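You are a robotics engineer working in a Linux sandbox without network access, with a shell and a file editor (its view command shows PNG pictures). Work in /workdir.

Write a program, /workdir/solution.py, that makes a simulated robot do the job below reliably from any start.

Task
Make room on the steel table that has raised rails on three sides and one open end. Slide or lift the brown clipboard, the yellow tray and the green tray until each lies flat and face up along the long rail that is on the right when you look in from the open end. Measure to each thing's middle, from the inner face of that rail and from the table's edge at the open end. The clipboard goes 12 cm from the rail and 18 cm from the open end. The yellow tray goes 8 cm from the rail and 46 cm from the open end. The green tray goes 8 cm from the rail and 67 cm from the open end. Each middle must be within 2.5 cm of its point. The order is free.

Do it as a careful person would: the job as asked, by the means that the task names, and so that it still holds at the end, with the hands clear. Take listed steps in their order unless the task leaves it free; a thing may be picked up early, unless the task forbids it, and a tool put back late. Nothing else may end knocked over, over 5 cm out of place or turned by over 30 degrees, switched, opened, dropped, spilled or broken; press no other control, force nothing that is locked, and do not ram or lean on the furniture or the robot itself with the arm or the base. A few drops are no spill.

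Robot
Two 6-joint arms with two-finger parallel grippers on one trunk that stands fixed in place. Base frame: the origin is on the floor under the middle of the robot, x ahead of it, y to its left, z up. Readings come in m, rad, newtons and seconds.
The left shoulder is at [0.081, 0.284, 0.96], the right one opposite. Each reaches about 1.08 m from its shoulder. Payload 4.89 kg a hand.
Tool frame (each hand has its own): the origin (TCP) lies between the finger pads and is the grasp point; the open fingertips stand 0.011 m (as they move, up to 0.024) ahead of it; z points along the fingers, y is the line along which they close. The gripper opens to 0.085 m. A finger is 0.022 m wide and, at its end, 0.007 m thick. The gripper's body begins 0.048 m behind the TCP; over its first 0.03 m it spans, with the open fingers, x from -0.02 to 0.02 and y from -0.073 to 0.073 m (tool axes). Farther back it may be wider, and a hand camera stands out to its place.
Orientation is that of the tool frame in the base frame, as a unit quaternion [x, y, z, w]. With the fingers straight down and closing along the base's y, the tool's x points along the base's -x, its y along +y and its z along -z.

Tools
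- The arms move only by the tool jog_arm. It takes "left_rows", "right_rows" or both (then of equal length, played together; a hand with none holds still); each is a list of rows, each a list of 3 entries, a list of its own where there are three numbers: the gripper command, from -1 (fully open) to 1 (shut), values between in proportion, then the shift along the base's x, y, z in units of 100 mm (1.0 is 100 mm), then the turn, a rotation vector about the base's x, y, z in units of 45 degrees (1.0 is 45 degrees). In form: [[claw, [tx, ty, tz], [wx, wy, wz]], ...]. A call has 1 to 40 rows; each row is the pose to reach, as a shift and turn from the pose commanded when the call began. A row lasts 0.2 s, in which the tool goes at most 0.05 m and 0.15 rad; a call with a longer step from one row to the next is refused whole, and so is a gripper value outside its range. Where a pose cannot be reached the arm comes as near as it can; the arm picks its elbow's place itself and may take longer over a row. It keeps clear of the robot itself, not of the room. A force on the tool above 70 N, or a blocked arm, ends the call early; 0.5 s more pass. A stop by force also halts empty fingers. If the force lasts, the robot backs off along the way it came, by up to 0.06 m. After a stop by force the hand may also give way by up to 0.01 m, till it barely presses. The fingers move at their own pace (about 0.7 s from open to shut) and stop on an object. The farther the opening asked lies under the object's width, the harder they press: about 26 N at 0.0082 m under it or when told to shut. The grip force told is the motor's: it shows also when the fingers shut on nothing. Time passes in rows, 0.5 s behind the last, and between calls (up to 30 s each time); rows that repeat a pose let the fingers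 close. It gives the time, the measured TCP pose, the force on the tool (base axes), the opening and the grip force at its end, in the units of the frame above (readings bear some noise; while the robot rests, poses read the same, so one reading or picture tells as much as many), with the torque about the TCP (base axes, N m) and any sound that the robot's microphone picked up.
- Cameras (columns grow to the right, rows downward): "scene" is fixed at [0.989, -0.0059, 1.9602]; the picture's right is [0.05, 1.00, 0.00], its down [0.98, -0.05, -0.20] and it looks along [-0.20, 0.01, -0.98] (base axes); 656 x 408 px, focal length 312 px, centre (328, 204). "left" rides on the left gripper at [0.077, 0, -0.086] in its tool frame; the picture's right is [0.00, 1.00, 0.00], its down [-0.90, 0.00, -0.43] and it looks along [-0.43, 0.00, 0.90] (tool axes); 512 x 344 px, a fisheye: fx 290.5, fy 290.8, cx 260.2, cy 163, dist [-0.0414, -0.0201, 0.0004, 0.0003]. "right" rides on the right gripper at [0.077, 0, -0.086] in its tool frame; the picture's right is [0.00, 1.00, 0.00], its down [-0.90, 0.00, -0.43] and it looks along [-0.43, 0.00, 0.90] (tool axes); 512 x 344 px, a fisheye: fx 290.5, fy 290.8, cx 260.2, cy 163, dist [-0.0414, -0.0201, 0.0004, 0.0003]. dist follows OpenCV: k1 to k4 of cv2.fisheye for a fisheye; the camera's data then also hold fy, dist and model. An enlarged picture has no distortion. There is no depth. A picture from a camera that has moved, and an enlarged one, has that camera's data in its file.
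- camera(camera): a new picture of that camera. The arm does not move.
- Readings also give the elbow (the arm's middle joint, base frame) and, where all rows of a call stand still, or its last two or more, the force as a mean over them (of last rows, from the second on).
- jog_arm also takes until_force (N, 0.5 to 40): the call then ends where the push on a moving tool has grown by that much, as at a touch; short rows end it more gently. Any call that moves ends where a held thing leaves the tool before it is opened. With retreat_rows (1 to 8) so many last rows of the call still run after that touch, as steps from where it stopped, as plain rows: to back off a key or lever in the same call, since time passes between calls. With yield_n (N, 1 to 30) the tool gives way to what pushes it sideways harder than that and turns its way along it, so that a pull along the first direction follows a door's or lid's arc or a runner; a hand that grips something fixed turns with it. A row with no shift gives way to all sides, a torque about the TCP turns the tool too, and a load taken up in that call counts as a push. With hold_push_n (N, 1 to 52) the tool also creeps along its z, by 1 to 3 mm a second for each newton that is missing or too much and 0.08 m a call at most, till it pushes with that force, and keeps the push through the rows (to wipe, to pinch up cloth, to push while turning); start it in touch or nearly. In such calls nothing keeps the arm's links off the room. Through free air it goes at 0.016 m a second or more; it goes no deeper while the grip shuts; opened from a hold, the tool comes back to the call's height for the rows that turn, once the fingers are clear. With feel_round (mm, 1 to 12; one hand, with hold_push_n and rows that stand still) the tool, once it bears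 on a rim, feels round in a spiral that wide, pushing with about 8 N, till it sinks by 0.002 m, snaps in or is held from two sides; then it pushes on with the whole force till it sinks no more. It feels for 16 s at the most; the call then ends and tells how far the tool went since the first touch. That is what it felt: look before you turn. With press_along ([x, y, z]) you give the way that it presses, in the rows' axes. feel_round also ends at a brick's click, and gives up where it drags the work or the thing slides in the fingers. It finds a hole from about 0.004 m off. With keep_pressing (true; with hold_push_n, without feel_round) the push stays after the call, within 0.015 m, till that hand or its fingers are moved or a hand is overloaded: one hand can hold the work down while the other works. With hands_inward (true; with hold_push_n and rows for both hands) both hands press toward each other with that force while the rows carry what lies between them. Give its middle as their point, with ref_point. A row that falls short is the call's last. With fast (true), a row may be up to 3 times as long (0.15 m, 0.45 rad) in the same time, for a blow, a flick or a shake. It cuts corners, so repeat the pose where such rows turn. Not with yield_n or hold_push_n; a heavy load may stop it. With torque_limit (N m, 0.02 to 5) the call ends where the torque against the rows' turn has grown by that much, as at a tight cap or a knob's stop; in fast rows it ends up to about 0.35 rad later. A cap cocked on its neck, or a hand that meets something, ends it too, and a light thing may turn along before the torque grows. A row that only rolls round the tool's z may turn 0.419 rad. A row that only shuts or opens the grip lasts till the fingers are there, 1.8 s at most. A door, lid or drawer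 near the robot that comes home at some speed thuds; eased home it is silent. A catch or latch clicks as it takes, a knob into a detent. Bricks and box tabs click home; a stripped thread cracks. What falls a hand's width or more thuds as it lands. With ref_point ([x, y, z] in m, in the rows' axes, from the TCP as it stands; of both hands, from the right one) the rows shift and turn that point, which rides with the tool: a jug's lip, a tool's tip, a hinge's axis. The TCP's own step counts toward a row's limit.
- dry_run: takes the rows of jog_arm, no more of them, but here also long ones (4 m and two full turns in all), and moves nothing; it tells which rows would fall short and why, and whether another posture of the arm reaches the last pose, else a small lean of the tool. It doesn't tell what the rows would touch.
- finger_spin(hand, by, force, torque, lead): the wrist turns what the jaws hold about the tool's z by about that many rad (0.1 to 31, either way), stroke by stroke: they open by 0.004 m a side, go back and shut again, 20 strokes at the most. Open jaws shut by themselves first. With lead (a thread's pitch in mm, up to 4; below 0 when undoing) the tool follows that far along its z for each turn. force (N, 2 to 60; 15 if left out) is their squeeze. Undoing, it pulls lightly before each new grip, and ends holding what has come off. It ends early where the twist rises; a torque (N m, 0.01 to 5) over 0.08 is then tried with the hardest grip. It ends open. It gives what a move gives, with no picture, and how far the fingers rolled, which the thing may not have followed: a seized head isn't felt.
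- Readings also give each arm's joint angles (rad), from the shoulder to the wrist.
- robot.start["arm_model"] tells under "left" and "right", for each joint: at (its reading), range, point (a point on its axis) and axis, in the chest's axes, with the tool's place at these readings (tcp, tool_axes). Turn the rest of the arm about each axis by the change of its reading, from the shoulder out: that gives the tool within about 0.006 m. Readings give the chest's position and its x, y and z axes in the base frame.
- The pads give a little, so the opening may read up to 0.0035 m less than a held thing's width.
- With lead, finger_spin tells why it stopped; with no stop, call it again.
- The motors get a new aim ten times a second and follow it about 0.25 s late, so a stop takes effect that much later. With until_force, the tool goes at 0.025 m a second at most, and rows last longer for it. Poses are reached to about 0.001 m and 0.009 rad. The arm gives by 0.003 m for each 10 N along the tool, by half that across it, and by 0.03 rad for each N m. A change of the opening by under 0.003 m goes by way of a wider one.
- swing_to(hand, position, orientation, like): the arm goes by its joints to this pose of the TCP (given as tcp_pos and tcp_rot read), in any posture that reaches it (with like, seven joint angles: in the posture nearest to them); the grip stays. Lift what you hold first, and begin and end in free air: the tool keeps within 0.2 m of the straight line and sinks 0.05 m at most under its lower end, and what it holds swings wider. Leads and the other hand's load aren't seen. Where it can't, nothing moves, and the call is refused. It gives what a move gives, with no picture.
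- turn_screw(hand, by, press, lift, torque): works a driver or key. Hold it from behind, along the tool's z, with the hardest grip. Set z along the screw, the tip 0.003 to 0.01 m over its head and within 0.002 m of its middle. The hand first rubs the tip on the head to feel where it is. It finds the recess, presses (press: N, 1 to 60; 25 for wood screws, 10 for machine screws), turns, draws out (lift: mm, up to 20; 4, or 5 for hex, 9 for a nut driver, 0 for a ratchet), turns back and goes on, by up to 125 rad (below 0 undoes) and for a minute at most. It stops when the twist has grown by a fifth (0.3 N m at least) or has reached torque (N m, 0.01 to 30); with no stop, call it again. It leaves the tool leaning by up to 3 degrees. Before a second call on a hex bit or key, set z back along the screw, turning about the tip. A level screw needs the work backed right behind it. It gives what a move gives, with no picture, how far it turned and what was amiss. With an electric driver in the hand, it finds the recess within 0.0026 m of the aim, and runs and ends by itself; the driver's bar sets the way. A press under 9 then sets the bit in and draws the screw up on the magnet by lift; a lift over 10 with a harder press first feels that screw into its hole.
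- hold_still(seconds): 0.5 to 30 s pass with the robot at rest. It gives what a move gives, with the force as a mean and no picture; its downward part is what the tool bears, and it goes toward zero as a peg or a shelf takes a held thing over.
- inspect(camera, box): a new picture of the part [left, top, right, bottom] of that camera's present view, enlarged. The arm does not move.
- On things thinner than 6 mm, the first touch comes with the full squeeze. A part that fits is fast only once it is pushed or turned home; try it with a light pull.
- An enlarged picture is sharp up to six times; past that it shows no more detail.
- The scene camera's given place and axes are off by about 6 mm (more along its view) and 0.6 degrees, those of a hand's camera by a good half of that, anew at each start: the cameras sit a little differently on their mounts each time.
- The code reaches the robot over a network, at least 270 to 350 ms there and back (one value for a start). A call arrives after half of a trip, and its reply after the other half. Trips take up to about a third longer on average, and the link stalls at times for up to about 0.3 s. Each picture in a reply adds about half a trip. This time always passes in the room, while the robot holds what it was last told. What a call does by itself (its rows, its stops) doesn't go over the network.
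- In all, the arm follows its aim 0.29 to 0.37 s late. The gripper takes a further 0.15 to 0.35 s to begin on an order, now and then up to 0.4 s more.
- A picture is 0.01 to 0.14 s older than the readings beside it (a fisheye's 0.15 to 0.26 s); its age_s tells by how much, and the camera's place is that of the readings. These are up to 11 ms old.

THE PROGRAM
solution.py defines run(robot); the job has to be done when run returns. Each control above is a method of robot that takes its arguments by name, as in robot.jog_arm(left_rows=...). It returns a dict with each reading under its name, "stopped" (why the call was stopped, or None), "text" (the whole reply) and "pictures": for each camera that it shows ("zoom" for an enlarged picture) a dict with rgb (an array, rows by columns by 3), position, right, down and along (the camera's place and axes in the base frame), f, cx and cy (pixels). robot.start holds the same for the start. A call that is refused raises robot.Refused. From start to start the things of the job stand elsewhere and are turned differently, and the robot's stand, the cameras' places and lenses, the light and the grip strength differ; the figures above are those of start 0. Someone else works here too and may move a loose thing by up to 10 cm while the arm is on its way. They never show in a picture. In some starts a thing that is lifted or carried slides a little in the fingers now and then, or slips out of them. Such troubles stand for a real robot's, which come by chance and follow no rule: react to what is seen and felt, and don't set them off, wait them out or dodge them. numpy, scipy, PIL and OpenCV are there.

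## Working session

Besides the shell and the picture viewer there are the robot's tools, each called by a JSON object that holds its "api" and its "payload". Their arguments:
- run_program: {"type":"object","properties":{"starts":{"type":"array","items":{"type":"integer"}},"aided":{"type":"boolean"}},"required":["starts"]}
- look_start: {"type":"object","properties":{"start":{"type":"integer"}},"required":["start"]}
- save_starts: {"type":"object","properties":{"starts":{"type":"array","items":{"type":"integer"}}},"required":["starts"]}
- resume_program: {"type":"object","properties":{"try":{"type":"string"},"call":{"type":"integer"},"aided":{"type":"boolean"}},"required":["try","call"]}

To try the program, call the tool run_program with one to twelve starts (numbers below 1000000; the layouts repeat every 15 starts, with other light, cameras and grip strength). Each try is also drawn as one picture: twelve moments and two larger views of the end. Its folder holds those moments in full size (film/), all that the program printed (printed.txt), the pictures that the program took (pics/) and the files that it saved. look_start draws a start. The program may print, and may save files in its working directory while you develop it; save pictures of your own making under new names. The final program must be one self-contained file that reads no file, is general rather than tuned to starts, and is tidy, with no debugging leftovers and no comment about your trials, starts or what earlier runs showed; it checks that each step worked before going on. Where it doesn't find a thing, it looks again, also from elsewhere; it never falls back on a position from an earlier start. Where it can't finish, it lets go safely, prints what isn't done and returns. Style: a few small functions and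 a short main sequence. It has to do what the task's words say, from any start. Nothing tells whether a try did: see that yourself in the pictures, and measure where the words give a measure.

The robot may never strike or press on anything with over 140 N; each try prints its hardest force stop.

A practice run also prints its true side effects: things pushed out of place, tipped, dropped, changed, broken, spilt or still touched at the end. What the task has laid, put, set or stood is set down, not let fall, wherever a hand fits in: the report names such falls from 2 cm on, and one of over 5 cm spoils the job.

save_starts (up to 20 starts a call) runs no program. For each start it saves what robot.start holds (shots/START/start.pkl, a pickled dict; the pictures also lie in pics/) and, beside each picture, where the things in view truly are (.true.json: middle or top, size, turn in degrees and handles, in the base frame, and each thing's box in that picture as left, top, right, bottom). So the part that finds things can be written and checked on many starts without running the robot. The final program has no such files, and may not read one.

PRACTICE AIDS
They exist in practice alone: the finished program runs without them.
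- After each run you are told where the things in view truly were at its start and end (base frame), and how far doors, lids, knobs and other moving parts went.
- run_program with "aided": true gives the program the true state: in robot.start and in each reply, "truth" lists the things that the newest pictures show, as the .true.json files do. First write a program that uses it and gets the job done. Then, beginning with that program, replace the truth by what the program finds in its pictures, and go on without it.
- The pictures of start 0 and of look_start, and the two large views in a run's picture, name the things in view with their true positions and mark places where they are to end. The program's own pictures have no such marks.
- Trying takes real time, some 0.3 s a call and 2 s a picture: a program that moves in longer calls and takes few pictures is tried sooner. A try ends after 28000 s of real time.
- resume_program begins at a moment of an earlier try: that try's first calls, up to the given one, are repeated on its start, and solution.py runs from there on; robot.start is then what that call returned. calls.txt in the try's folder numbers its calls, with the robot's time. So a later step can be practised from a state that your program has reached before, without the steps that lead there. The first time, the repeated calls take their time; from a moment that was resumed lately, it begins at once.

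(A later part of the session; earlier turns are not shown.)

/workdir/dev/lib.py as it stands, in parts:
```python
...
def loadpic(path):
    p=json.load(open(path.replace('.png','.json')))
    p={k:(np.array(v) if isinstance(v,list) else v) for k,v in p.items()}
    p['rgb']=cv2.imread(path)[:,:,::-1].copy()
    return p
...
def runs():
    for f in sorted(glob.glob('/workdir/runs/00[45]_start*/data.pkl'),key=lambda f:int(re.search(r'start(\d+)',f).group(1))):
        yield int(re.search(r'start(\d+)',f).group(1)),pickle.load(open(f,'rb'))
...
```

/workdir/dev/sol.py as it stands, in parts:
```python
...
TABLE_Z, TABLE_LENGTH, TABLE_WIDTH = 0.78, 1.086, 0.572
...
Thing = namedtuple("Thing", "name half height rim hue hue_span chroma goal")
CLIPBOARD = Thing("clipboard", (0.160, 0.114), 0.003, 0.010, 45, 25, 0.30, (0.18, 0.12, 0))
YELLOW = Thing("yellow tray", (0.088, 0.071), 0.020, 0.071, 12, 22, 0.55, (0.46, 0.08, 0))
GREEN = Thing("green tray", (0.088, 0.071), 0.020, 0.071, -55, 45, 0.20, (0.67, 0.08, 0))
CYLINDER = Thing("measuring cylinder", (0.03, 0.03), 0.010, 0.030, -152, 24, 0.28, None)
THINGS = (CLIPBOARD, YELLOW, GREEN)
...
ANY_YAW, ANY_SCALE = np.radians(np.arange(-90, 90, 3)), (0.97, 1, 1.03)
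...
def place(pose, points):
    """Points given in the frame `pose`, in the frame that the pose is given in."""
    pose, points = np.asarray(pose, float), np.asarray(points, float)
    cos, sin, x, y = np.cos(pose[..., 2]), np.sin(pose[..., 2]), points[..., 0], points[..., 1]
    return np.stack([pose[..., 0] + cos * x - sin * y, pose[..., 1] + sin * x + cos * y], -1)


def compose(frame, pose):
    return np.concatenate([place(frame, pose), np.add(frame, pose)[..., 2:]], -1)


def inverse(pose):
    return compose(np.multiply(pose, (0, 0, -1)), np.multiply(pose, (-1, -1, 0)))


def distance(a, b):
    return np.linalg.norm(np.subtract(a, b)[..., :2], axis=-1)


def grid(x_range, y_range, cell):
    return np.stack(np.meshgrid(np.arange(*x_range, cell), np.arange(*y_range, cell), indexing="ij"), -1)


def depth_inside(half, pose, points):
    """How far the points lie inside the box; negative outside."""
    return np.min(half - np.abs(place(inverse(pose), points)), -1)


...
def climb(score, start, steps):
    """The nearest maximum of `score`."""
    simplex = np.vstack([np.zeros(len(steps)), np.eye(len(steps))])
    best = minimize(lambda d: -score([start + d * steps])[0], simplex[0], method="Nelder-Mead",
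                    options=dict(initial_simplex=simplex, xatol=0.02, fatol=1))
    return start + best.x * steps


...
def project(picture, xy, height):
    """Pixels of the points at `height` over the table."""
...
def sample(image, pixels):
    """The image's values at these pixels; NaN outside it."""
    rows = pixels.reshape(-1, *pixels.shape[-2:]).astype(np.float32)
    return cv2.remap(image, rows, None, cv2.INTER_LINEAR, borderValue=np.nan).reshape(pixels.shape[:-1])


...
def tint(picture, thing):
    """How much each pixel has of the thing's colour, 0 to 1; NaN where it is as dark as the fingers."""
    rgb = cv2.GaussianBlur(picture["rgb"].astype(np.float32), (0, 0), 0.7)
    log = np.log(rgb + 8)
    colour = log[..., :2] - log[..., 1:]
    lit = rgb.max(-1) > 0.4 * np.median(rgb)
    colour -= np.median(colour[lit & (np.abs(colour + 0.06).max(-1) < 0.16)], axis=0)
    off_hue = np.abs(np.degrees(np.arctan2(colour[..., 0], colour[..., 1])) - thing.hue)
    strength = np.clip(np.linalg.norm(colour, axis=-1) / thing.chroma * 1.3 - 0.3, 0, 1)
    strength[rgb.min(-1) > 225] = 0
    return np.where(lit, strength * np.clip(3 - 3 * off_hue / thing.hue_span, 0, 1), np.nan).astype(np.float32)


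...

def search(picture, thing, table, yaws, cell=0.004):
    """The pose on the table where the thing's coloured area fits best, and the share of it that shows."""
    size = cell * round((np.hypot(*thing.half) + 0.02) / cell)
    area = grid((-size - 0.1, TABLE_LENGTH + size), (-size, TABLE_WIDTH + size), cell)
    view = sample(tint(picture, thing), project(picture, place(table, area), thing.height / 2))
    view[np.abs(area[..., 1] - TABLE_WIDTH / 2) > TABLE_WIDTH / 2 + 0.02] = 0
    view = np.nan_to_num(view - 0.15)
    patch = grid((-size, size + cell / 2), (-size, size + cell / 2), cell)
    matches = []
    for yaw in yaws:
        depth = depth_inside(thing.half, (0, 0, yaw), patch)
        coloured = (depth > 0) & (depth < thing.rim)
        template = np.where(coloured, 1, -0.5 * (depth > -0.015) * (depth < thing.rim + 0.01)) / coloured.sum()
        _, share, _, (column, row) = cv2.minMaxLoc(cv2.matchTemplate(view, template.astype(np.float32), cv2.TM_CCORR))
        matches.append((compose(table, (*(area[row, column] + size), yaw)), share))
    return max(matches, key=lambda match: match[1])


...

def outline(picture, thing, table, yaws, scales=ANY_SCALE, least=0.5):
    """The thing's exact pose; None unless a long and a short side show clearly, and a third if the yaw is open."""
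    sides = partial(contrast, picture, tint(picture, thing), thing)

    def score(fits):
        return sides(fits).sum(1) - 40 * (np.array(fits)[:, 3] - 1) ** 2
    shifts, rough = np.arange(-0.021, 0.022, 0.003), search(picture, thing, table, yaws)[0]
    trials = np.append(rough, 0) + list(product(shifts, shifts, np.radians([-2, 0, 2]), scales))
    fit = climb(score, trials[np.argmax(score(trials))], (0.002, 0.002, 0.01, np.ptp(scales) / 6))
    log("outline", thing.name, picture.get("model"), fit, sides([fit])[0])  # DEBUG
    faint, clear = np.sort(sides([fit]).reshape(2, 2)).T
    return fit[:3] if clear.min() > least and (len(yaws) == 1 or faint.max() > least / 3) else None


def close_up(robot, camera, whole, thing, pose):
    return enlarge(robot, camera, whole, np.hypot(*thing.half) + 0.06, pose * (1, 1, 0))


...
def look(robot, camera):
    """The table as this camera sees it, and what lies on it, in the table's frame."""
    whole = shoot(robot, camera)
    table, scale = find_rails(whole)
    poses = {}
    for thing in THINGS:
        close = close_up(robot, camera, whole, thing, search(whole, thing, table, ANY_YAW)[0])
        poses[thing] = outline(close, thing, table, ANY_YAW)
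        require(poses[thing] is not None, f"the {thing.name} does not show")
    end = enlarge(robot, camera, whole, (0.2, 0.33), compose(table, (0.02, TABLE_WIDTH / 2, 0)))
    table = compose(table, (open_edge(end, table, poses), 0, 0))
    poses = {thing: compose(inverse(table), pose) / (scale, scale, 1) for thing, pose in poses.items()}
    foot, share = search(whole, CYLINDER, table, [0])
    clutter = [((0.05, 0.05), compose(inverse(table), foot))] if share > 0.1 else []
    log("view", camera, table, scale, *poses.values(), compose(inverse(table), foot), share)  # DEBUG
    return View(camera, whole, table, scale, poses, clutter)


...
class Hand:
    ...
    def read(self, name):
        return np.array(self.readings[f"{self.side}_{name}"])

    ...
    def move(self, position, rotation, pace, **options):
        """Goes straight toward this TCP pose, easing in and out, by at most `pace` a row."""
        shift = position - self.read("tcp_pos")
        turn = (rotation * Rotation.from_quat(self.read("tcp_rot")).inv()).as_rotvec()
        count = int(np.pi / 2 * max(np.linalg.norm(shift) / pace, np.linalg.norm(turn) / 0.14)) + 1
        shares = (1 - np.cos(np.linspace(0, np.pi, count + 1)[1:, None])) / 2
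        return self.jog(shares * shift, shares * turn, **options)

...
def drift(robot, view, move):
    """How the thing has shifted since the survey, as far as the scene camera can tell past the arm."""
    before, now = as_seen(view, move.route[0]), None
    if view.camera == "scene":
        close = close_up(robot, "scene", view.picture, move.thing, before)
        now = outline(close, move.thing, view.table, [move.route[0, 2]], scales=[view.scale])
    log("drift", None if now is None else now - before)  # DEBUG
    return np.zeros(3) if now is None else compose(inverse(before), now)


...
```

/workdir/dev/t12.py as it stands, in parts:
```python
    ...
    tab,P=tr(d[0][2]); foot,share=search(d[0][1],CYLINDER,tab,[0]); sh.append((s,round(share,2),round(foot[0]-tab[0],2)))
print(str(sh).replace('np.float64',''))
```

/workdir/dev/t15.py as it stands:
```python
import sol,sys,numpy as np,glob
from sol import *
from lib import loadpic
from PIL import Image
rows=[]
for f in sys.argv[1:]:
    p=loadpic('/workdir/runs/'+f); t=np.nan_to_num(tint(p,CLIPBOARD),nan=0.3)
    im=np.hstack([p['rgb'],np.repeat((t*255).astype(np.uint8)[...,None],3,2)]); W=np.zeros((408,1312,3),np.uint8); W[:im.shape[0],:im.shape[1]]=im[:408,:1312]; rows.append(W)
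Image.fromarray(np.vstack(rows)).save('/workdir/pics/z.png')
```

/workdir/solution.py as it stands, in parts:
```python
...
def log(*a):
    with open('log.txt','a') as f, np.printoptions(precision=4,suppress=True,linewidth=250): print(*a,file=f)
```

View /workdir/pics/z.png

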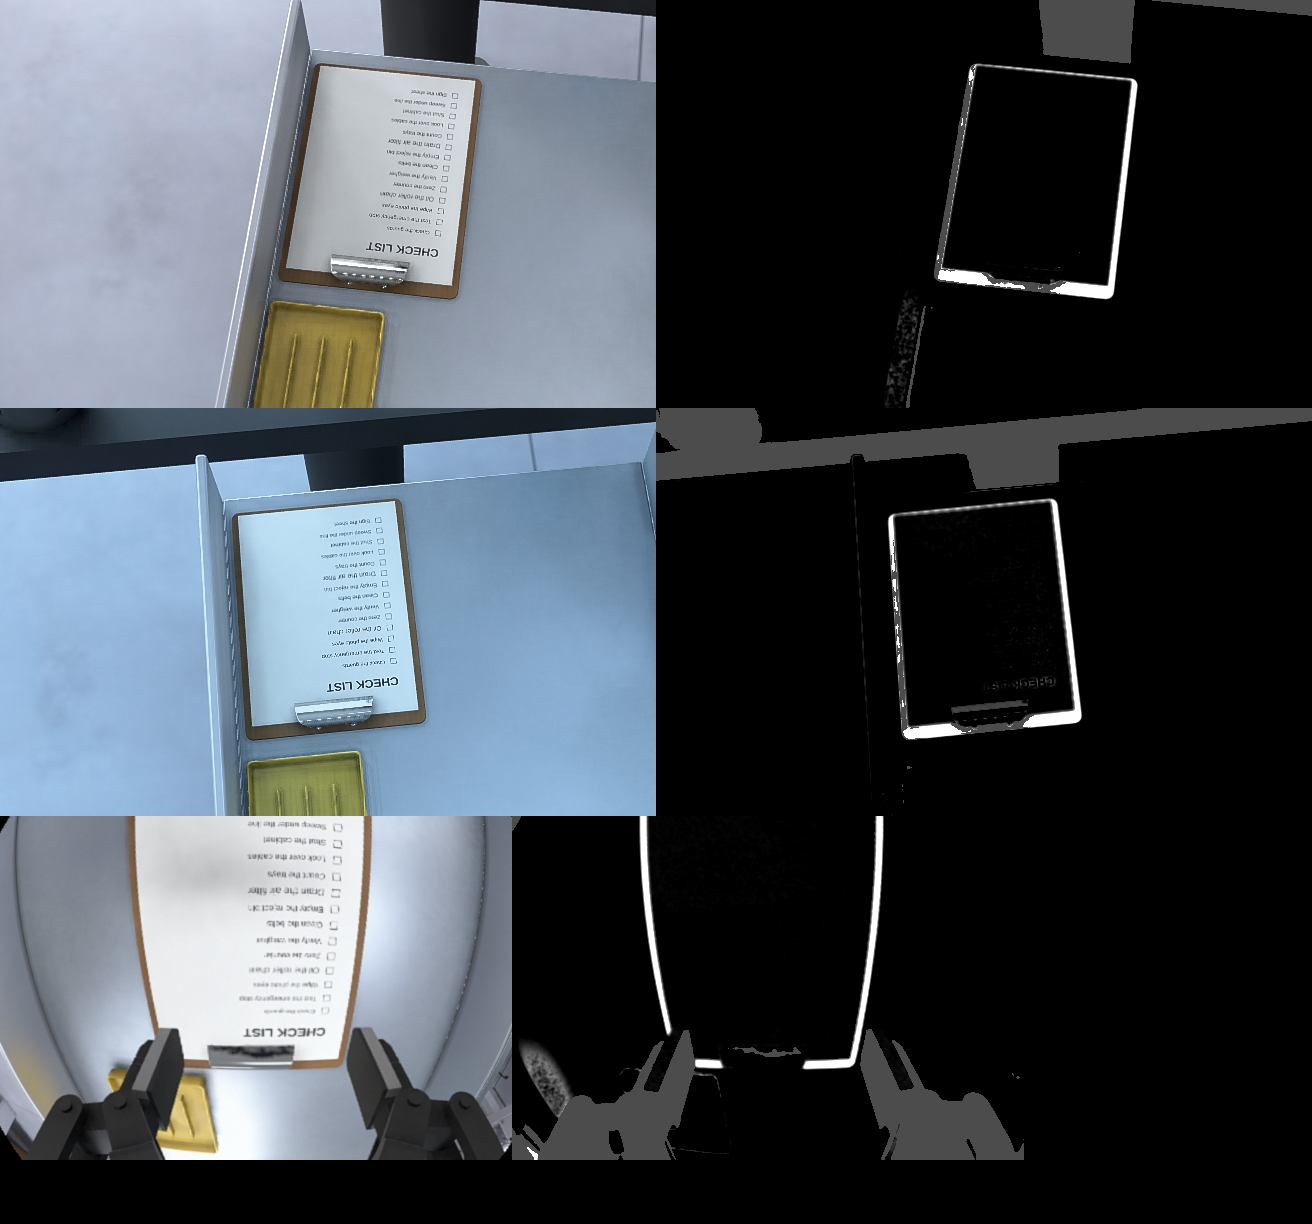

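```bash
cd /workdir/dev; cat > t16.py <<'E'
import sol,sys,numpy as np,glob
from sol import *
from lib import loadpic
np.set_printoptions(precision=3,suppress=True,linewidth=220)
for f,pts in (('015_start210/pics/049_zoom.png',[(310,90),(296,180),(285,250),(330,285),(370,290),(440,290),(470,170)]),('015_start212/pics/049_zoom.png',[(238,150),(244,250),(330,323),(390,312)])):
    p=loadpic('/workdir/runs/'+f); rgb=cv2.GaussianBlur(p['rgb'].astype(np.float32),(0,0),.7); print(np.median(rgb),[rgb[y,x] for x,y in pts])
p=loadpic('/workdir/runs/015_start217/pics/012_left.png'); rgb=p['rgb']; print(np.median(rgb),[rgb[y,x] for x,y in [(165,230),(150,250),(100,300),(375,240),(420,290),(140,100),(365,100)]])
import re
L=open('/workdir/runs/015_start217/log.txt').read().splitlines(); v=[l for l in L if l.startswith('view')][0]; print(v)
table=np.array(re.findall(r'\[(.*?)\]',v)[0].split(),float)
thing=CLIPBOARD; cell=.004
size = cell * round((np.hypot(*thing.half) + 0.02) / cell)
area = grid((-size - 0.1, TABLE_LENGTH + size), (-size, TABLE_WIDTH + size), cell)
view = sample(tint(p, thing), project(p, place(table, area), thing.height / 2))
from PIL import Image
Image.fromarray((np.nan_to_num(view,nan=.3)*255).astype(np.uint8)).resize((view.shape[1]*2,view.shape[0]*2),0).save('/workdir/pics/z.png')
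print(search(p,thing,table,[0.004]))
for off in (0,.15):
    w=view.copy(); w[np.abs(area[..., 1] - TABLE_WIDTH / 2) > TABLE_WIDTH / 2 + 0.02] = 0; w=np.nan_to_num(w-off)
    patch = grid((-size, size + cell / 2), (-size, size + cell / 2), cell)
    depth = depth_inside(thing.half, (0, 0, .004), patch)
    coloured = (depth > 0) & (depth < thing.rim)
    template = np.where(coloured, 1, -0.5 * (depth > -0.015) * (depth < thing.rim + 0.01)) / coloured.sum()
    M=cv2.matchTemplate(w, template.astype(np.float32), cv2.TM_CCORR)
    ys=area[0,:M.shape[1],1]+size; m=M.max(0); print(off,template.sum(),[(round(ys[i],3),round(float(m[i]),3)) for i in find_peaks(m,height=.08)[0]])
E
python3 t16.py | sed 's/np.float64//g; s/array//g; s/, dtype=[a-z0-9]*//g'
```

```text
171.2037 [([61.996, 53.905, 48.468]), ([61.699, 48.339, 35.347]), ([62.561, 48.326, 35.322]), ([67.689, 55.855, 46.798]), ([63.596, 59.311, 57.228]), ([110.295,  84.999,  61.955]), ([101.851,  82.362,  68.637])]
161.83737 [([62.369, 60.116, 53.862]), ([61.992, 57.92 , 50.095]), ([47.696, 51.039, 51.859]), ([96.339, 89.387, 76.249])]
159.0 [([43, 45, 46]), ([117, 117, 119]), ([37, 36, 37]), ([122, 120, 122]), ([42, 40, 42]), ([189, 176, 165]), ([127, 103,  83])]
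view scene [ 0.184  -0.1213  0.0006] 1.01217526040857 [0.2179 0.2963 0.004 ] [0.481  0.1672 0.0031] [0.7559 0.2906 0.0028] [1.004 0.432 0.   ] 0.5317836999893188
(([0.444, 0.391, 0.005]), 0.21163874864578247)
0 -0.29090909090909084 [((0.064), 0.166), ((0.284), 0.135), ((0.292), 0.149), ((0.316), 0.08), ((0.512), 0.175)]
0.15 -0.29090909090909084 [((0.064), 0.204), ((0.284), 0.169), ((0.292), 0.181), ((0.316), 0.102), ((0.336), 0.092), ((0.368), 0.081), ((0.408), 0.091), ((0.416), 0.092), ((0.44), 0.094), ((0.452), 0.095), ((0.512), 0.212)]
```

View /workdir/pics/z.png

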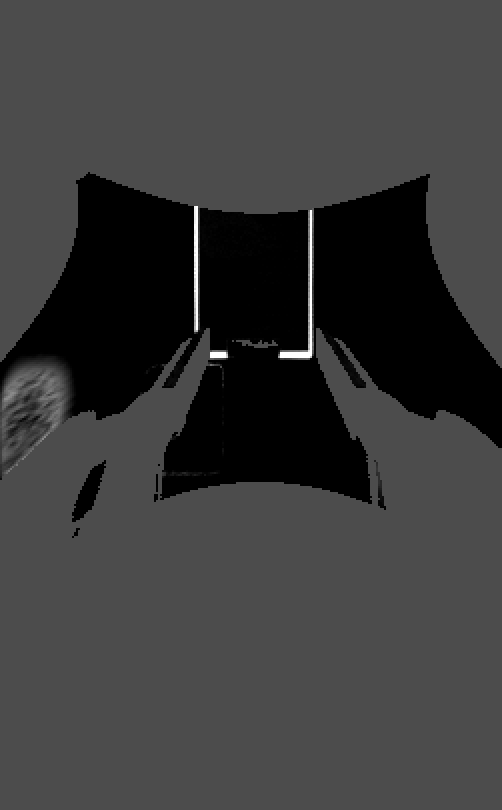

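```bash
cd /workdir/dev; cp sol.py sol_old.py; python3 - <<'E'
s=open('sol.py').read()
def rep(a,b):
    global s
    assert s.count(a)==1,a
    s=s.replace(a,b)
rep('''    """How much each pixel has of the thing's colour, 0 to 1; NaN where it is as dark as the fingers."""''',
    '''    """How much each pixel has of the thing's colour, 0 to 1; NaN where it is dark and dull like the fingers."""''')
rep('''    lit = rgb.max(-1) > 0.4 * np.median(rgb)
    colour -= np.median(colour[lit & (np.abs(colour + 0.06).max(-1) < 0.16)], axis=0)
''','''    light = rgb.max(-1) / np.median(rgb)
    colour -= np.median(colour[(light > 0.4) & (np.abs(colour + 0.06).max(-1) < 0.16)], axis=0)
''')
rep('''    strength[rgb.min(-1) > 225] = 0
    return np.where(lit, strength * np.clip(3 - 3 * off_hue / thing.hue_span, 0, 1), np.nan).astype(np.float32)
''','''    strength *= np.clip(3 - 3 * off_hue / thing.hue_span, 0, 1) * (rgb.min(-1) < 225)
    return np.where(light > np.where(strength > 0.4, 0.2, 0.4), strength, np.nan).astype(np.float32)
''')
rep('''        coloured = (depth > 0) & (depth < thing.rim)
        template = np.where(coloured, 1, -0.5 * (depth > -0.015) * (depth < thing.rim + 0.01)) / coloured.sum()
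''','''        coloured = (depth > -0.005) & (depth < thing.rim)
        template = np.where(coloured, 1, -0.5 * (depth > -0.02) * (depth < thing.rim + 0.015)) / coloured.sum()
''')
rep('0.003, 0.010, 45','0.003, 0.012, 45')
rep('(0.03, 0.03), 0.010, 0.030','(0.025, 0.025), 0.010, 0.030')
rep('def outline(picture, thing, table, yaws, scales=ANY_SCALE, least=0.5):','def outline(picture, thing, table, yaws, least, scales=ANY_SCALE):')
rep('faint.max() > least / 3','faint.max() > least / 2')
rep('outline(close, thing, table, ANY_YAW)','outline(close, thing, table, ANY_YAW, least=0.3)')
rep('[move.route[0, 2]], scales=[view.scale])','[move.route[0, 2]], least=0.5, scales=[view.scale])')
open('sol.py','w').write(s)
E
cat > t17.py <<'E'
"""Replay every outline() call of logged runs."""
import sol,sys,numpy as np,glob,re
from sol import *
from lib import loadpic
from multiprocessing import Pool
LOG=[]; sol.log=lambda *a:LOG.append(a)
np.set_printoptions(precision=3,suppress=True,linewidth=220)
def vecs(l): return [np.array(v.split(),float) for v in re.findall(r'\[(.*?)\]',l)]
def one(d):
    pics=[x for x in sorted(glob.glob(d+'/pics/*.png')) if '/000_' not in x]; out=[]
    for l in open(d+'/log.txt').read().splitlines():
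        k=l.split()[0]
        if k=='rails': table=vecs(l)[0][:3]; mode='survey'; w=pics.pop(0)
        if k=='edge': pics.pop(0)
        if k=='view': table=vecs(l)[0]; scale=float(l.split(']')[1].split()[0])
        if k=='move': yaw=vecs(l)[0][2]; mode='hover'
        if k=='outline':
            f=pics.pop(0); th=[t for t in THINGS if t.name in l][0]; old,os=vecs(l); p=loadpic(f)
            if mode=='survey': r=outline(p,th,table,ANY_YAW,.3)
            elif mode=='hover': r=outline(p,th,table,[yaw],.15)
            else: r=outline(p,th,table,[yaw],.5,[scale])
            out.append((f[14:],mode,th.name[0],r is not None,distance(LOG[-1][3][:3],old[:3]),LOG[-1][3],LOG[-1][4],os))
            if mode=='hover': mode='drift'
    return out
with Pool(2) as p: R=sum(p.map(one,sorted(sum([glob.glob(f'/workdir/runs/{a}_*') for a in sys.argv[1:]],[]))),[])
for r in R:
    was=np.sort(r[7].reshape(2,2))[:,1].min()>dict(survey=.3,hover=.15,drift=.5)[r[1]]
    if (r[3] and r[4]>.002) or (not r[3] and r[1]!='drift') or was!=r[3]: print(*r[:4],round(r[4],4),*r[5:])
for m in 'survey','hover','drift':
    for t in 'cyg':
        Q=[r for r in R if r[1]==m and r[2]==t]; S=np.array([np.sort(r[6].reshape(2,2)) for r in Q]); sc=np.array([r[5][3] for r in Q if r[3]])
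        print(m,t,len(Q),'ok',sum(r[3] for r in Q),'clear',np.sort(S[:,:,1].min(1))[:4],'third',np.sort(S[:,:,0].max(1))[:3],'scale',sc.min().round(3),sc.max().round(3))
E
time python3 t17.py 010 011 015
```

```text
multiprocessing.pool.RemoteTraceback: 
"""
Traceback (most recent call last):
  File "/workdir/dev/t17.py", line 18, in one
    f=pics.pop(0); th=[t for t in THINGS if t.name in l][0]; old,os=vecs(l); p=loadpic(f)
IndexError: pop from empty list
"""

The above exception was the direct cause of the following exception:

Traceback (most recent call last):
  File "/workdir/dev/t17.py", line 25, in <module>
    with Pool(2) as p: R=sum(p.map(one,sorted(sum([glob.glob(f'/workdir/runs/{a}_*') for a in sys.argv[1:]],[]))),[])
                             ~~~~~^^^^^^^^^^^^^^^^^^^^^^^^^^^^^^^^^^^^^^^^^^^^^^^^^^^^^^^^^^^^^^^^^^^^^^^^^^^^^^^
IndexError: pop from empty list

real	1m21.599s
user	2m19.830s
sys	0m8.445s
```

```bash
cd /workdir/dev; for d in ../runs/01[015]_*; do echo $d $(ls $d/pics/*.png | grep -v /000_ | wc -l) $(grep -cE "^(rails|edge|outline)" $d/log.txt) $(grep -cE "camera|inspect" $d/calls.txt); done
```

```text
../runs/010_start0 28 32 28
../runs/010_start2 43 49 43
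../runs/011_start1 26 30 26
../runs/011_start10 26 30 26
../runs/011_start11 26 30 26
../runs/011_start12 26 30 26
../runs/011_start13 45 52 45
../runs/011_start3 70 83 70
../runs/011_start4 26 30 26
../runs/011_start5 33 38 33
../runs/011_start6 26 30 26
../runs/011_start7 40 46 40
../runs/011_start8 32 37 32
../runs/011_start9 26 30 26
../runs/015_start210 33 33 33
../runs/015_start211 26 26 26
../runs/015_start212 42 42 42
../runs/015_start213 26 26 26
../runs/015_start214 33 33 33
../runs/015_start215 26 26 26
../runs/015_start216 31 31 31
../runs/015_start217 39 39 39
../runs/015_start218 40 40 40
../runs/015_start219 33 33 33
../runs/015_start220 26 26 26
../runs/015_start221 33 33 33
```

```bash
cd /workdir/dev; head -8 ../runs/011_start1/log.txt | cut -c1-120; sed -i "s/        if k=='rails': table=vecs(l)\[0\]\[:3\]; mode='survey'; w=pics.pop(0)/        if k=='rails':\n            table=vecs(l)[0][:3]; mode='survey'\n            if 'zoom' not in pics[0]: pics.pop(0)/" t17.py; time python3 t17.py 010 011 015
```

```text
jog left 3.8 [0.4998 0.6407 1.1201] [-0.4  0.6 -0.2] 0.0851 0.0 None
jog right 7.9 [ 0.5004 -0.5205  1.1195] [0.8 0.7 0.5] 0.0853 0.0 None
rails [ 0.25   -0.1395  0.0041  0.9978] 0.7474515337229223
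outline clipboard None [0.5934 0.2714 0.0043 0.9955] [0.9127 0.5995 0.9234 0.8959]
outline yellow tray None [0.7938 0.0173 0.0052 0.9928] [0.9698 0.9621 0.9728 0.9548]
outline green tray None [1.0215 0.184  0.0033 0.9924] [0.9927 0.9864 0.9825 0.9748]
edge [-0.1   -0.068 -0.063  0.049] [0.9082 0.6859 0.9042 0.818 ]
rails [ 0.297  -0.1389  0.0038  0.9981] 0.6876974478627832multiprocessing.pool.RemoteTraceback: 
"""
Traceback (most recent call last):
  File "/workdir/dev/t17.py", line 15, in one
    if 'zoom' not in pics[0]: pics.pop(0)
                     ~~~~^^^
IndexError: list index out of range
"""

The above exception was the direct cause of the following exception:

Traceback (most recent call last):
  File "/workdir/dev/t17.py", line 27, in <module>
    with Pool(2) as p: R=sum(p.map(one,sorted(sum([glob.glob(f'/workdir/runs/{a}_*') for a in sys.argv[1:]],[]))),[])
                             ~~~~~^^^^^^^^^^^^^^^^^^^^^^^^^^^^^^^^^^^^^^^^^^^^^^^^^^^^^^^^^^^^^^^^^^^^^^^^^^^^^^^
IndexError: list index out of range

real	1m25.168s
user	2m24.506s
sys	0m9.089s
```

```bash
cd /workdir/dev; python3 - <<'E'
s=open('t17.py').read()
s=s.replace("        k=l.split()[0]\n","        k=l.split()[0]\n        if k=='rails' and last=='edge': continue\n        last=k\n").replace("; out=[]","; out=[]; last=None")
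open('t17.py','w').write(s)
E
time python3 t17.py 010 011 015
```

```text
010_start0/pics/038_left.png drift y False 0.0026 [0.765 0.071 0.041 0.991] [0.    0.671 0.301 0.475] [0.    0.788 0.38  0.552]
010_start2/pics/076_zoom.png drift g True 0.0483 [0.91  0.35  0.003 0.994] [0.754 0.514 0.911 0.008] [0.956 0.441 0.237 0.759]
011_start10/pics/016_zoom.png drift c True 0.002 [ 0.362  0.178 -0.004  1.005] [0.917 0.019 0.66  0.834] [0.903 0.083 0.767 0.937]
011_start5/pics/016_zoom.png drift c True 0.0075 [0.478 0.321 0.002 0.982] [0.915 0.181 0.421 0.904] [ 0.919 -0.     0.     0.927]
011_start7/pics/016_zoom.png drift c True 0.0028 [ 0.416  0.247 -0.024  0.983] [ 0.979 -0.381  0.93   0.157] [0.981 0.426 0.983 0.439]
015_start217/pics/012_left.png hover c True 0.2258 [0.417 0.168 0.001 1.032] [0.389 0.    0.935 0.823] [-0.001  0.     0.     0.942]
survey c 142 ok 142 clear [0.593 0.68  0.727 0.746] third [0.547 0.586 0.605] scale 0.977 1.013
survey y 130 ok 130 clear [0.629 0.818 0.827 0.878] third [0.274 0.533 0.785] scale 0.976 1.01
survey g 130 ok 130 clear [0.879 0.891 0.901 0.92 ] third [0.895 0.896 0.91 ] scale 0.975 1.023
hover c 37 ok 37 clear [0.281 0.293 0.295 0.329] third [0.62  0.63  0.715] scale 0.958 1.032
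hover y 28 ok 28 clear [0.877 0.916 0.924 0.924] third [0.805 0.872 0.877] scale 0.954 1.027
hover g 30 ok 30 clear [0.743 0.755 0.769 0.782] third [0.634 0.722 0.749] scale 0.953 1.031
drift c 34 ok 33 clear [0.46  0.609 0.663 0.783] third [0.157 0.268 0.307] scale 0.982 1.011
drift y 29 ok 28 clear [0.475 0.647 0.815 0.858] third [0.301 0.418 0.477] scale 0.983 1.011
drift g 29 ok 28 clear [0.324 0.52  0.634 0.754] third [0.182 0.456 0.458] scale 0.983 1.011
real	2m46.663s
user	4m53.295s
sys	0m20.423s
```

```bash
cd /workdir/dev; grep -nE "^(outline green|move green|drift)" ../runs/010_start2/log.txt | sed 's/  */ /g; s/np.float64//g' | cut -c1-190; cat ../runs/010_start2/printed.txt; grep -E "outline yellow tray None" ../runs/01[015]_*/log.txt | awk '{print}' | python3 -c "
import sys,re,numpy as np
for l in sys.stdin:
    v=np.array(re.findall(r'\[(.*?)\]',l)[1].split(),float)
    if np.sort(v)[1]<.6: print(re.sub(' +',' ',l.strip())[8:])
"; sed -i 's/CLIPBOARD),nan/THINGS[int(__import__("os").environ.get("T",0))]),nan/' t15.py; T=2 python3 t15.py 010_start2/pics/076_zoom.png
```

```text
6:outline green tray None [0.9079 0.3001 0.0054 0.9903] [0.9909 0.9789 0.9066 0.979 ]
22:outline green tray None [0.908 0.2999 0.0077 0.9894] [0.9848 0.972 0.9464 0.9721]
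40:outline green tray None [0.908 0.3 0.0052 0.9901] [0.9913 0.9755 0.9094 0.9766]
61:outline green tray None [0.9078 0.3 0.0098 0.9894] [0.9751 0.9824 0.6833 0.9716]
65:move green tray left [-0.055 -0.069 0. ] 0.5235987755982988 31 [0.6616 0.4886 0.0026] [0.6658 0.2858 0. ] [0.6684 0.1619 0. ]
67:outline green tray fisheye [ 0.9065 0.3043 -0.003 0.9753] [0.7216 0.9165 0.0713 0.9281]
72:outline green tray fisheye [ 0.9106 0.3052 -0.0024 1.0011] [0. 0.6511 0.3918 0.0356]
73:outline green tray None [0.9099 0.3014 0.0074 0.9855] [0.9563 0.4405 0.2368 0.7593]
82:outline green tray None [ 0.9123 -0.0264 0.0026 0.9916] [0.9889 0.9701 0.8491 0.9809]
86:move green tray left [-0.055 0.069 0. ] 0.2617993877991494 38 [ 0.6637 0.1599 -0.0052] [0.6669 0.1215 0. ] [0.67 0.083 0. ]
88:outline green tray fisheye [ 0.9099 -0.0204 -0.0063 0.9807] [0.431 0.9347 0.92 0.9043]
93:outline green tray fisheye [ 0.9113 -0.0186 -0.0034 0.9826] [0. 0.7939 0.4496 0.6818]
94:outline green tray None [ 0.9123 -0.0256 0.0037 0.9928] [0.9837 0.5846 0.7197 0.98 ]
103:outline green tray None [ 0.916 -0.1036 0.0008 0.9915] [0.9973 0.9834 0.9825 0.9766]
Starting over: the clipboard has been moved.
All three lie in place.
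011_start1/log.txt:outline yellow tray None [0.794 0.0185 0.0038 0.9919] [0.9683 0.5072 0.5435 0.9564]
011_start10/log.txt:outline yellow tray None [ 0.6822 -0.0183 -0.0025 1.0001] [0.9884 0.4866 0.3113 0.9775]
011_start12/log.txt:outline yellow tray None [ 0.7273 -0.0144 -0.0096 0.9811] [0.9912 0.2672 0.5541 0.9756]
015_start211/log.txt:outline yellow tray None [ 0.7924 0.0315 -0.0003 1.0041] [0.9588 0.5304 0.5647 0.9449]
015_start212/log.txt:outline yellow tray None [ 0.7266 -0.1018 -0.0023 0.9912] [0.2648 0.8258 0.9689 0.1106]
015_start214/log.txt:outline yellow tray None [0.6907 0.0253 0.0158 1.0065] [0.953 0.4244 0.5458 0.9372]
015_start216/log.txt:outline yellow tray None [ 0.7131 -0.1486 -0.0057 0.98 ] [0.535 0.6045 0.9314 0.2501]
015_start218/log.txt:outline yellow tray None [ 0.7287 -0.036 0.0198 0.9995] [0.956 0.2479 0.5952 0.9326]
```

View /workdir/pics/z.png

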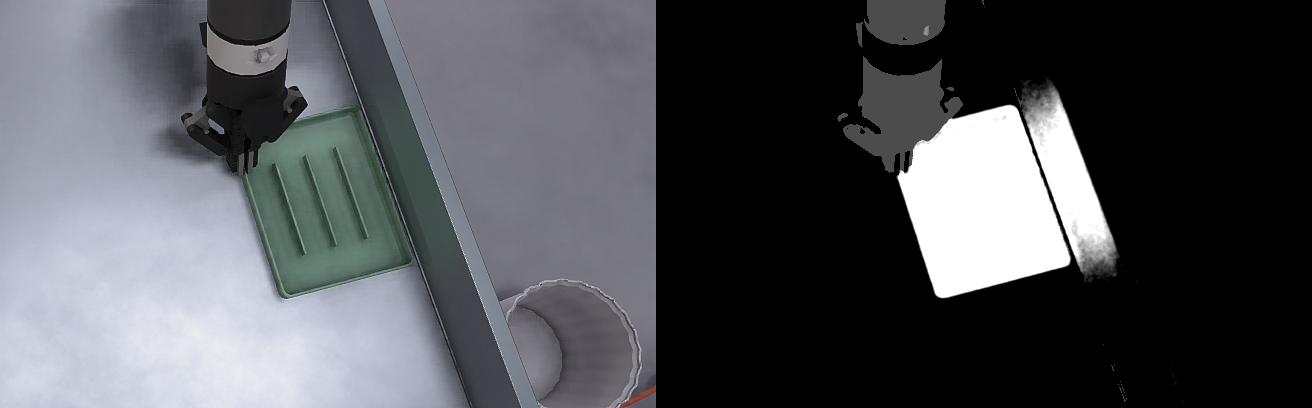

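```bash
cd /workdir/dev; python3 - <<'E'
s=open('sol.py').read()
a=s.index('def search('); b=s.index('def close_up(')
new='''def colour_probe(picture, thing, table):
    """A function for the tint at given points; NaN beyond the long rails, which mirror what lies beside them."""
    image = tint(picture, thing)

    def probe(points, height):
        beyond = np.abs(place(inverse(table), points)[..., 1] - TABLE_WIDTH / 2) > TABLE_WIDTH / 2 + 0.008
        return np.where(beyond, np.nan, sample(image, project(picture, points, height)))
    return probe


def search(picture, thing, table, yaws, cell=0.004):
    """The pose on the table where the thing's coloured area fits best, and the share of it that shows."""
    size = cell * round((np.hypot(*thing.half) + 0.02) / cell)
    area = grid((-size - 0.1, TABLE_LENGTH + size), (-size, TABLE_WIDTH + size), cell)
    view = np.nan_to_num(colour_probe(picture, thing, table)(place(table, area), thing.height / 2) - 0.15)
    patch = grid((-size, size + cell / 2), (-size, size + cell / 2), cell)
    matches = []
    for yaw in yaws:
        depth = depth_inside(thing.half, (0, 0, yaw), patch)
        coloured = (depth > -0.005) & (depth < thing.rim)
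        template = np.where(coloured, 1, -0.5 * (depth > -0.02) * (depth < thing.rim + 0.015)) / coloured.sum()
        _, share, _, (column, row) = cv2.minMaxLoc(cv2.matchTemplate(view, template.astype(np.float32), cv2.TM_CCORR))
        matches.append((compose(table, (*(area[row, column] + size), yaw)), share))
    return max(matches, key=lambda match: match[1])


def contrast(probe, eye, thing, fits):
    """How much the colour drops across each of the thing's sides, for nearby fits (x, y, yaw, scale)."""
    normals = np.array([(1, 0), (-1, 0), (0, 1), (0, -1)])[:, None]
    points = (normals + np.linspace(-0.85, 0.85, 30)[:, None] * normals[..., ::-1]) * thing.half
    facing_away = ((place(inverse(fits[0][:3]), eye) - points) * normals).sum(-1) < 0
    fits = np.array(fits)[:, None, None]
    inner, near, far, outer = (probe(place(fits, points * fits[..., 3:] + step * normals), thing.height * facing_away)
                               for step in (-0.004, -0.0015, 0.0015, 0.004))
    return np.nan_to_num(inner + near - far - outer).mean(-1) / 2


def outline(picture, thing, table, yaws, least, scales=ANY_SCALE):
    """The thing's exact pose; None unless a long and a short side show clearly, and a third if the yaw is open."""
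    sides = partial(contrast, colour_probe(picture, thing, table), picture["position"], thing)

    def score(fits):
        return sides(fits).sum(1) - 40 * (np.array(fits)[:, 3] - 1) ** 2
    shifts, rough = np.arange(-0.021, 0.022, 0.003), search(picture, thing, table, yaws)[0]
    trials = np.append(rough, 0) + list(product(shifts, shifts, np.radians([-2, 0, 2]), scales))
    fit = climb(score, trials[np.argmax(score(trials))], (0.002, 0.002, 0.01, np.ptp(scales) / 6))
    log("outline", thing.name, picture.get("model"), fit, sides([fit])[0])  # DEBUG
    faint, clear = np.sort(sides([fit]).reshape(2, 2)).T
    return fit[:3] if clear.min() > least and (len(yaws) == 1 or faint.max() > least / 2) else None


'''
open('sol.py','w').write(s[:a]+new+s[b:])
E
sed -i 's/if (r\[3\] and r\[4\]>.002)/if (r[1]=="survey" and np.sort(r[6])[1]<.5) or (r[3] and r[4]>.002)/' t17.py
time python3 t17.py 010 011 015
```

```text
010_start0/pics/038_left.png drift y False 0.0026 [0.765 0.071 0.041 0.991] [0.    0.671 0.301 0.475] [0.    0.788 0.38  0.552]
011_start10/pics/016_zoom.png drift c True 0.002 [ 0.362  0.178 -0.004  1.005] [0.917 0.019 0.66  0.834] [0.903 0.083 0.767 0.937]
011_start5/pics/016_zoom.png drift c True 0.0075 [0.478 0.321 0.002 0.982] [0.915 0.181 0.421 0.904] [ 0.919 -0.     0.     0.927]
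011_start7/pics/016_zoom.png drift c True 0.0028 [ 0.416  0.247 -0.024  0.983] [ 0.979 -0.381  0.93   0.157] [0.981 0.426 0.983 0.439]
015_start212/pics/116_zoom.png survey y True 0.0001 [ 0.727 -0.102 -0.001  0.991] [0.274 0.827 0.967 0.106] [0.265 0.826 0.969 0.111]
015_start216/pics/012_left.png hover c True 0.0029 [0.432 0.222 0.001 0.971] [0.442 0.    0.    0.779] [0.432 0.    0.802 0.75 ]
015_start217/pics/012_left.png hover c True 0.2258 [0.417 0.168 0.001 1.032] [0.389 0.    0.935 0.823] [-0.001  0.     0.     0.942]
survey c 142 ok 142 clear [0.593 0.68  0.729 0.749] third [0.547 0.586 0.605] scale 0.977 1.013
survey y 130 ok 130 clear [0.629 0.818 0.827 0.878] third [0.274 0.533 0.785] scale 0.976 1.01
survey g 130 ok 130 clear [0.879 0.891 0.903 0.92 ] third [0.895 0.898 0.912] scale 0.975 1.023
hover c 37 ok 37 clear [0.281 0.293 0.295 0.329] third [0.   0.62 0.63] scale 0.958 1.032
hover y 28 ok 28 clear [0.877 0.905 0.916 0.924] third [0.529 0.872 0.877] scale 0.954 1.027
hover g 30 ok 30 clear [0.743 0.757 0.769 0.782] third [0.634 0.722 0.749] scale 0.953 1.031
drift c 34 ok 33 clear [0.46  0.609 0.663 0.783] third [0.157 0.268 0.307] scale 0.982 1.011
drift y 29 ok 28 clear [0.475 0.647 0.845 0.874] third [0.301 0.418 0.477] scale 0.983 1.011
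drift g 29 ok 28 clear [0.469 0.52  0.634 0.772] third [0.392 0.456 0.458] scale 0.983 1.011
real	3m16.844s
user	5m51.257s
sys	0m19.394s
```

```bash
cd /workdir/dev; ls ../runs/015_start216/pics/08*; T=1 python3 t15.py 015_start212/pics/116_zoom.png 015_start212/pics/086_zoom.png 015_start216/pics/087_zoom.png; grep "outline yellow" ../runs/015_start212/log.txt
```

```text
../runs/015_start216/pics/081_scene.json
../runs/015_start216/pics/081_scene.png
../runs/015_start216/pics/082_zoom.json
../runs/015_start216/pics/082_zoom.png
../runs/015_start216/pics/085_scene.json
../runs/015_start216/pics/085_scene.png
../runs/015_start216/pics/086_zoom.json
../runs/015_start216/pics/086_zoom.png
../runs/015_start216/pics/087_zoom.json
../runs/015_start216/pics/087_zoom.png
../runs/015_start216/pics/088_zoom.json
../runs/015_start216/pics/088_zoom.png
../runs/015_start216/pics/089_zoom.json
../runs/015_start216/pics/089_zoom.png
outline yellow tray None [0.7289 0.0822 0.0008 0.9984] [0.988  0.9717 0.9766 0.9727]
outline yellow tray None [0.7289 0.0822 0.0008 0.9974] [0.9888 0.9695 0.9791 0.9733]
outline yellow tray fisheye [ 0.7231  0.0872 -0.0001  1.0017] [0.5238 0.9156 0.9609 0.8958]
outline yellow tray None [0.728  0.08   0.0012 1.0096] [0.9688 0.3689 0.6314 0.9715]
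outline yellow tray None [ 0.7246 -0.1056  0.0024  0.9979] [0.9798 0.9639 0.98   0.9915]
outline yellow tray None [ 0.7278 -0.1025 -0.0054  1.005 ] [0.8778 0.7828 0.9725 0.0461]
outline yellow tray None [ 0.7266 -0.1018 -0.0023  0.9912] [0.2648 0.8258 0.9689 0.1106]
```

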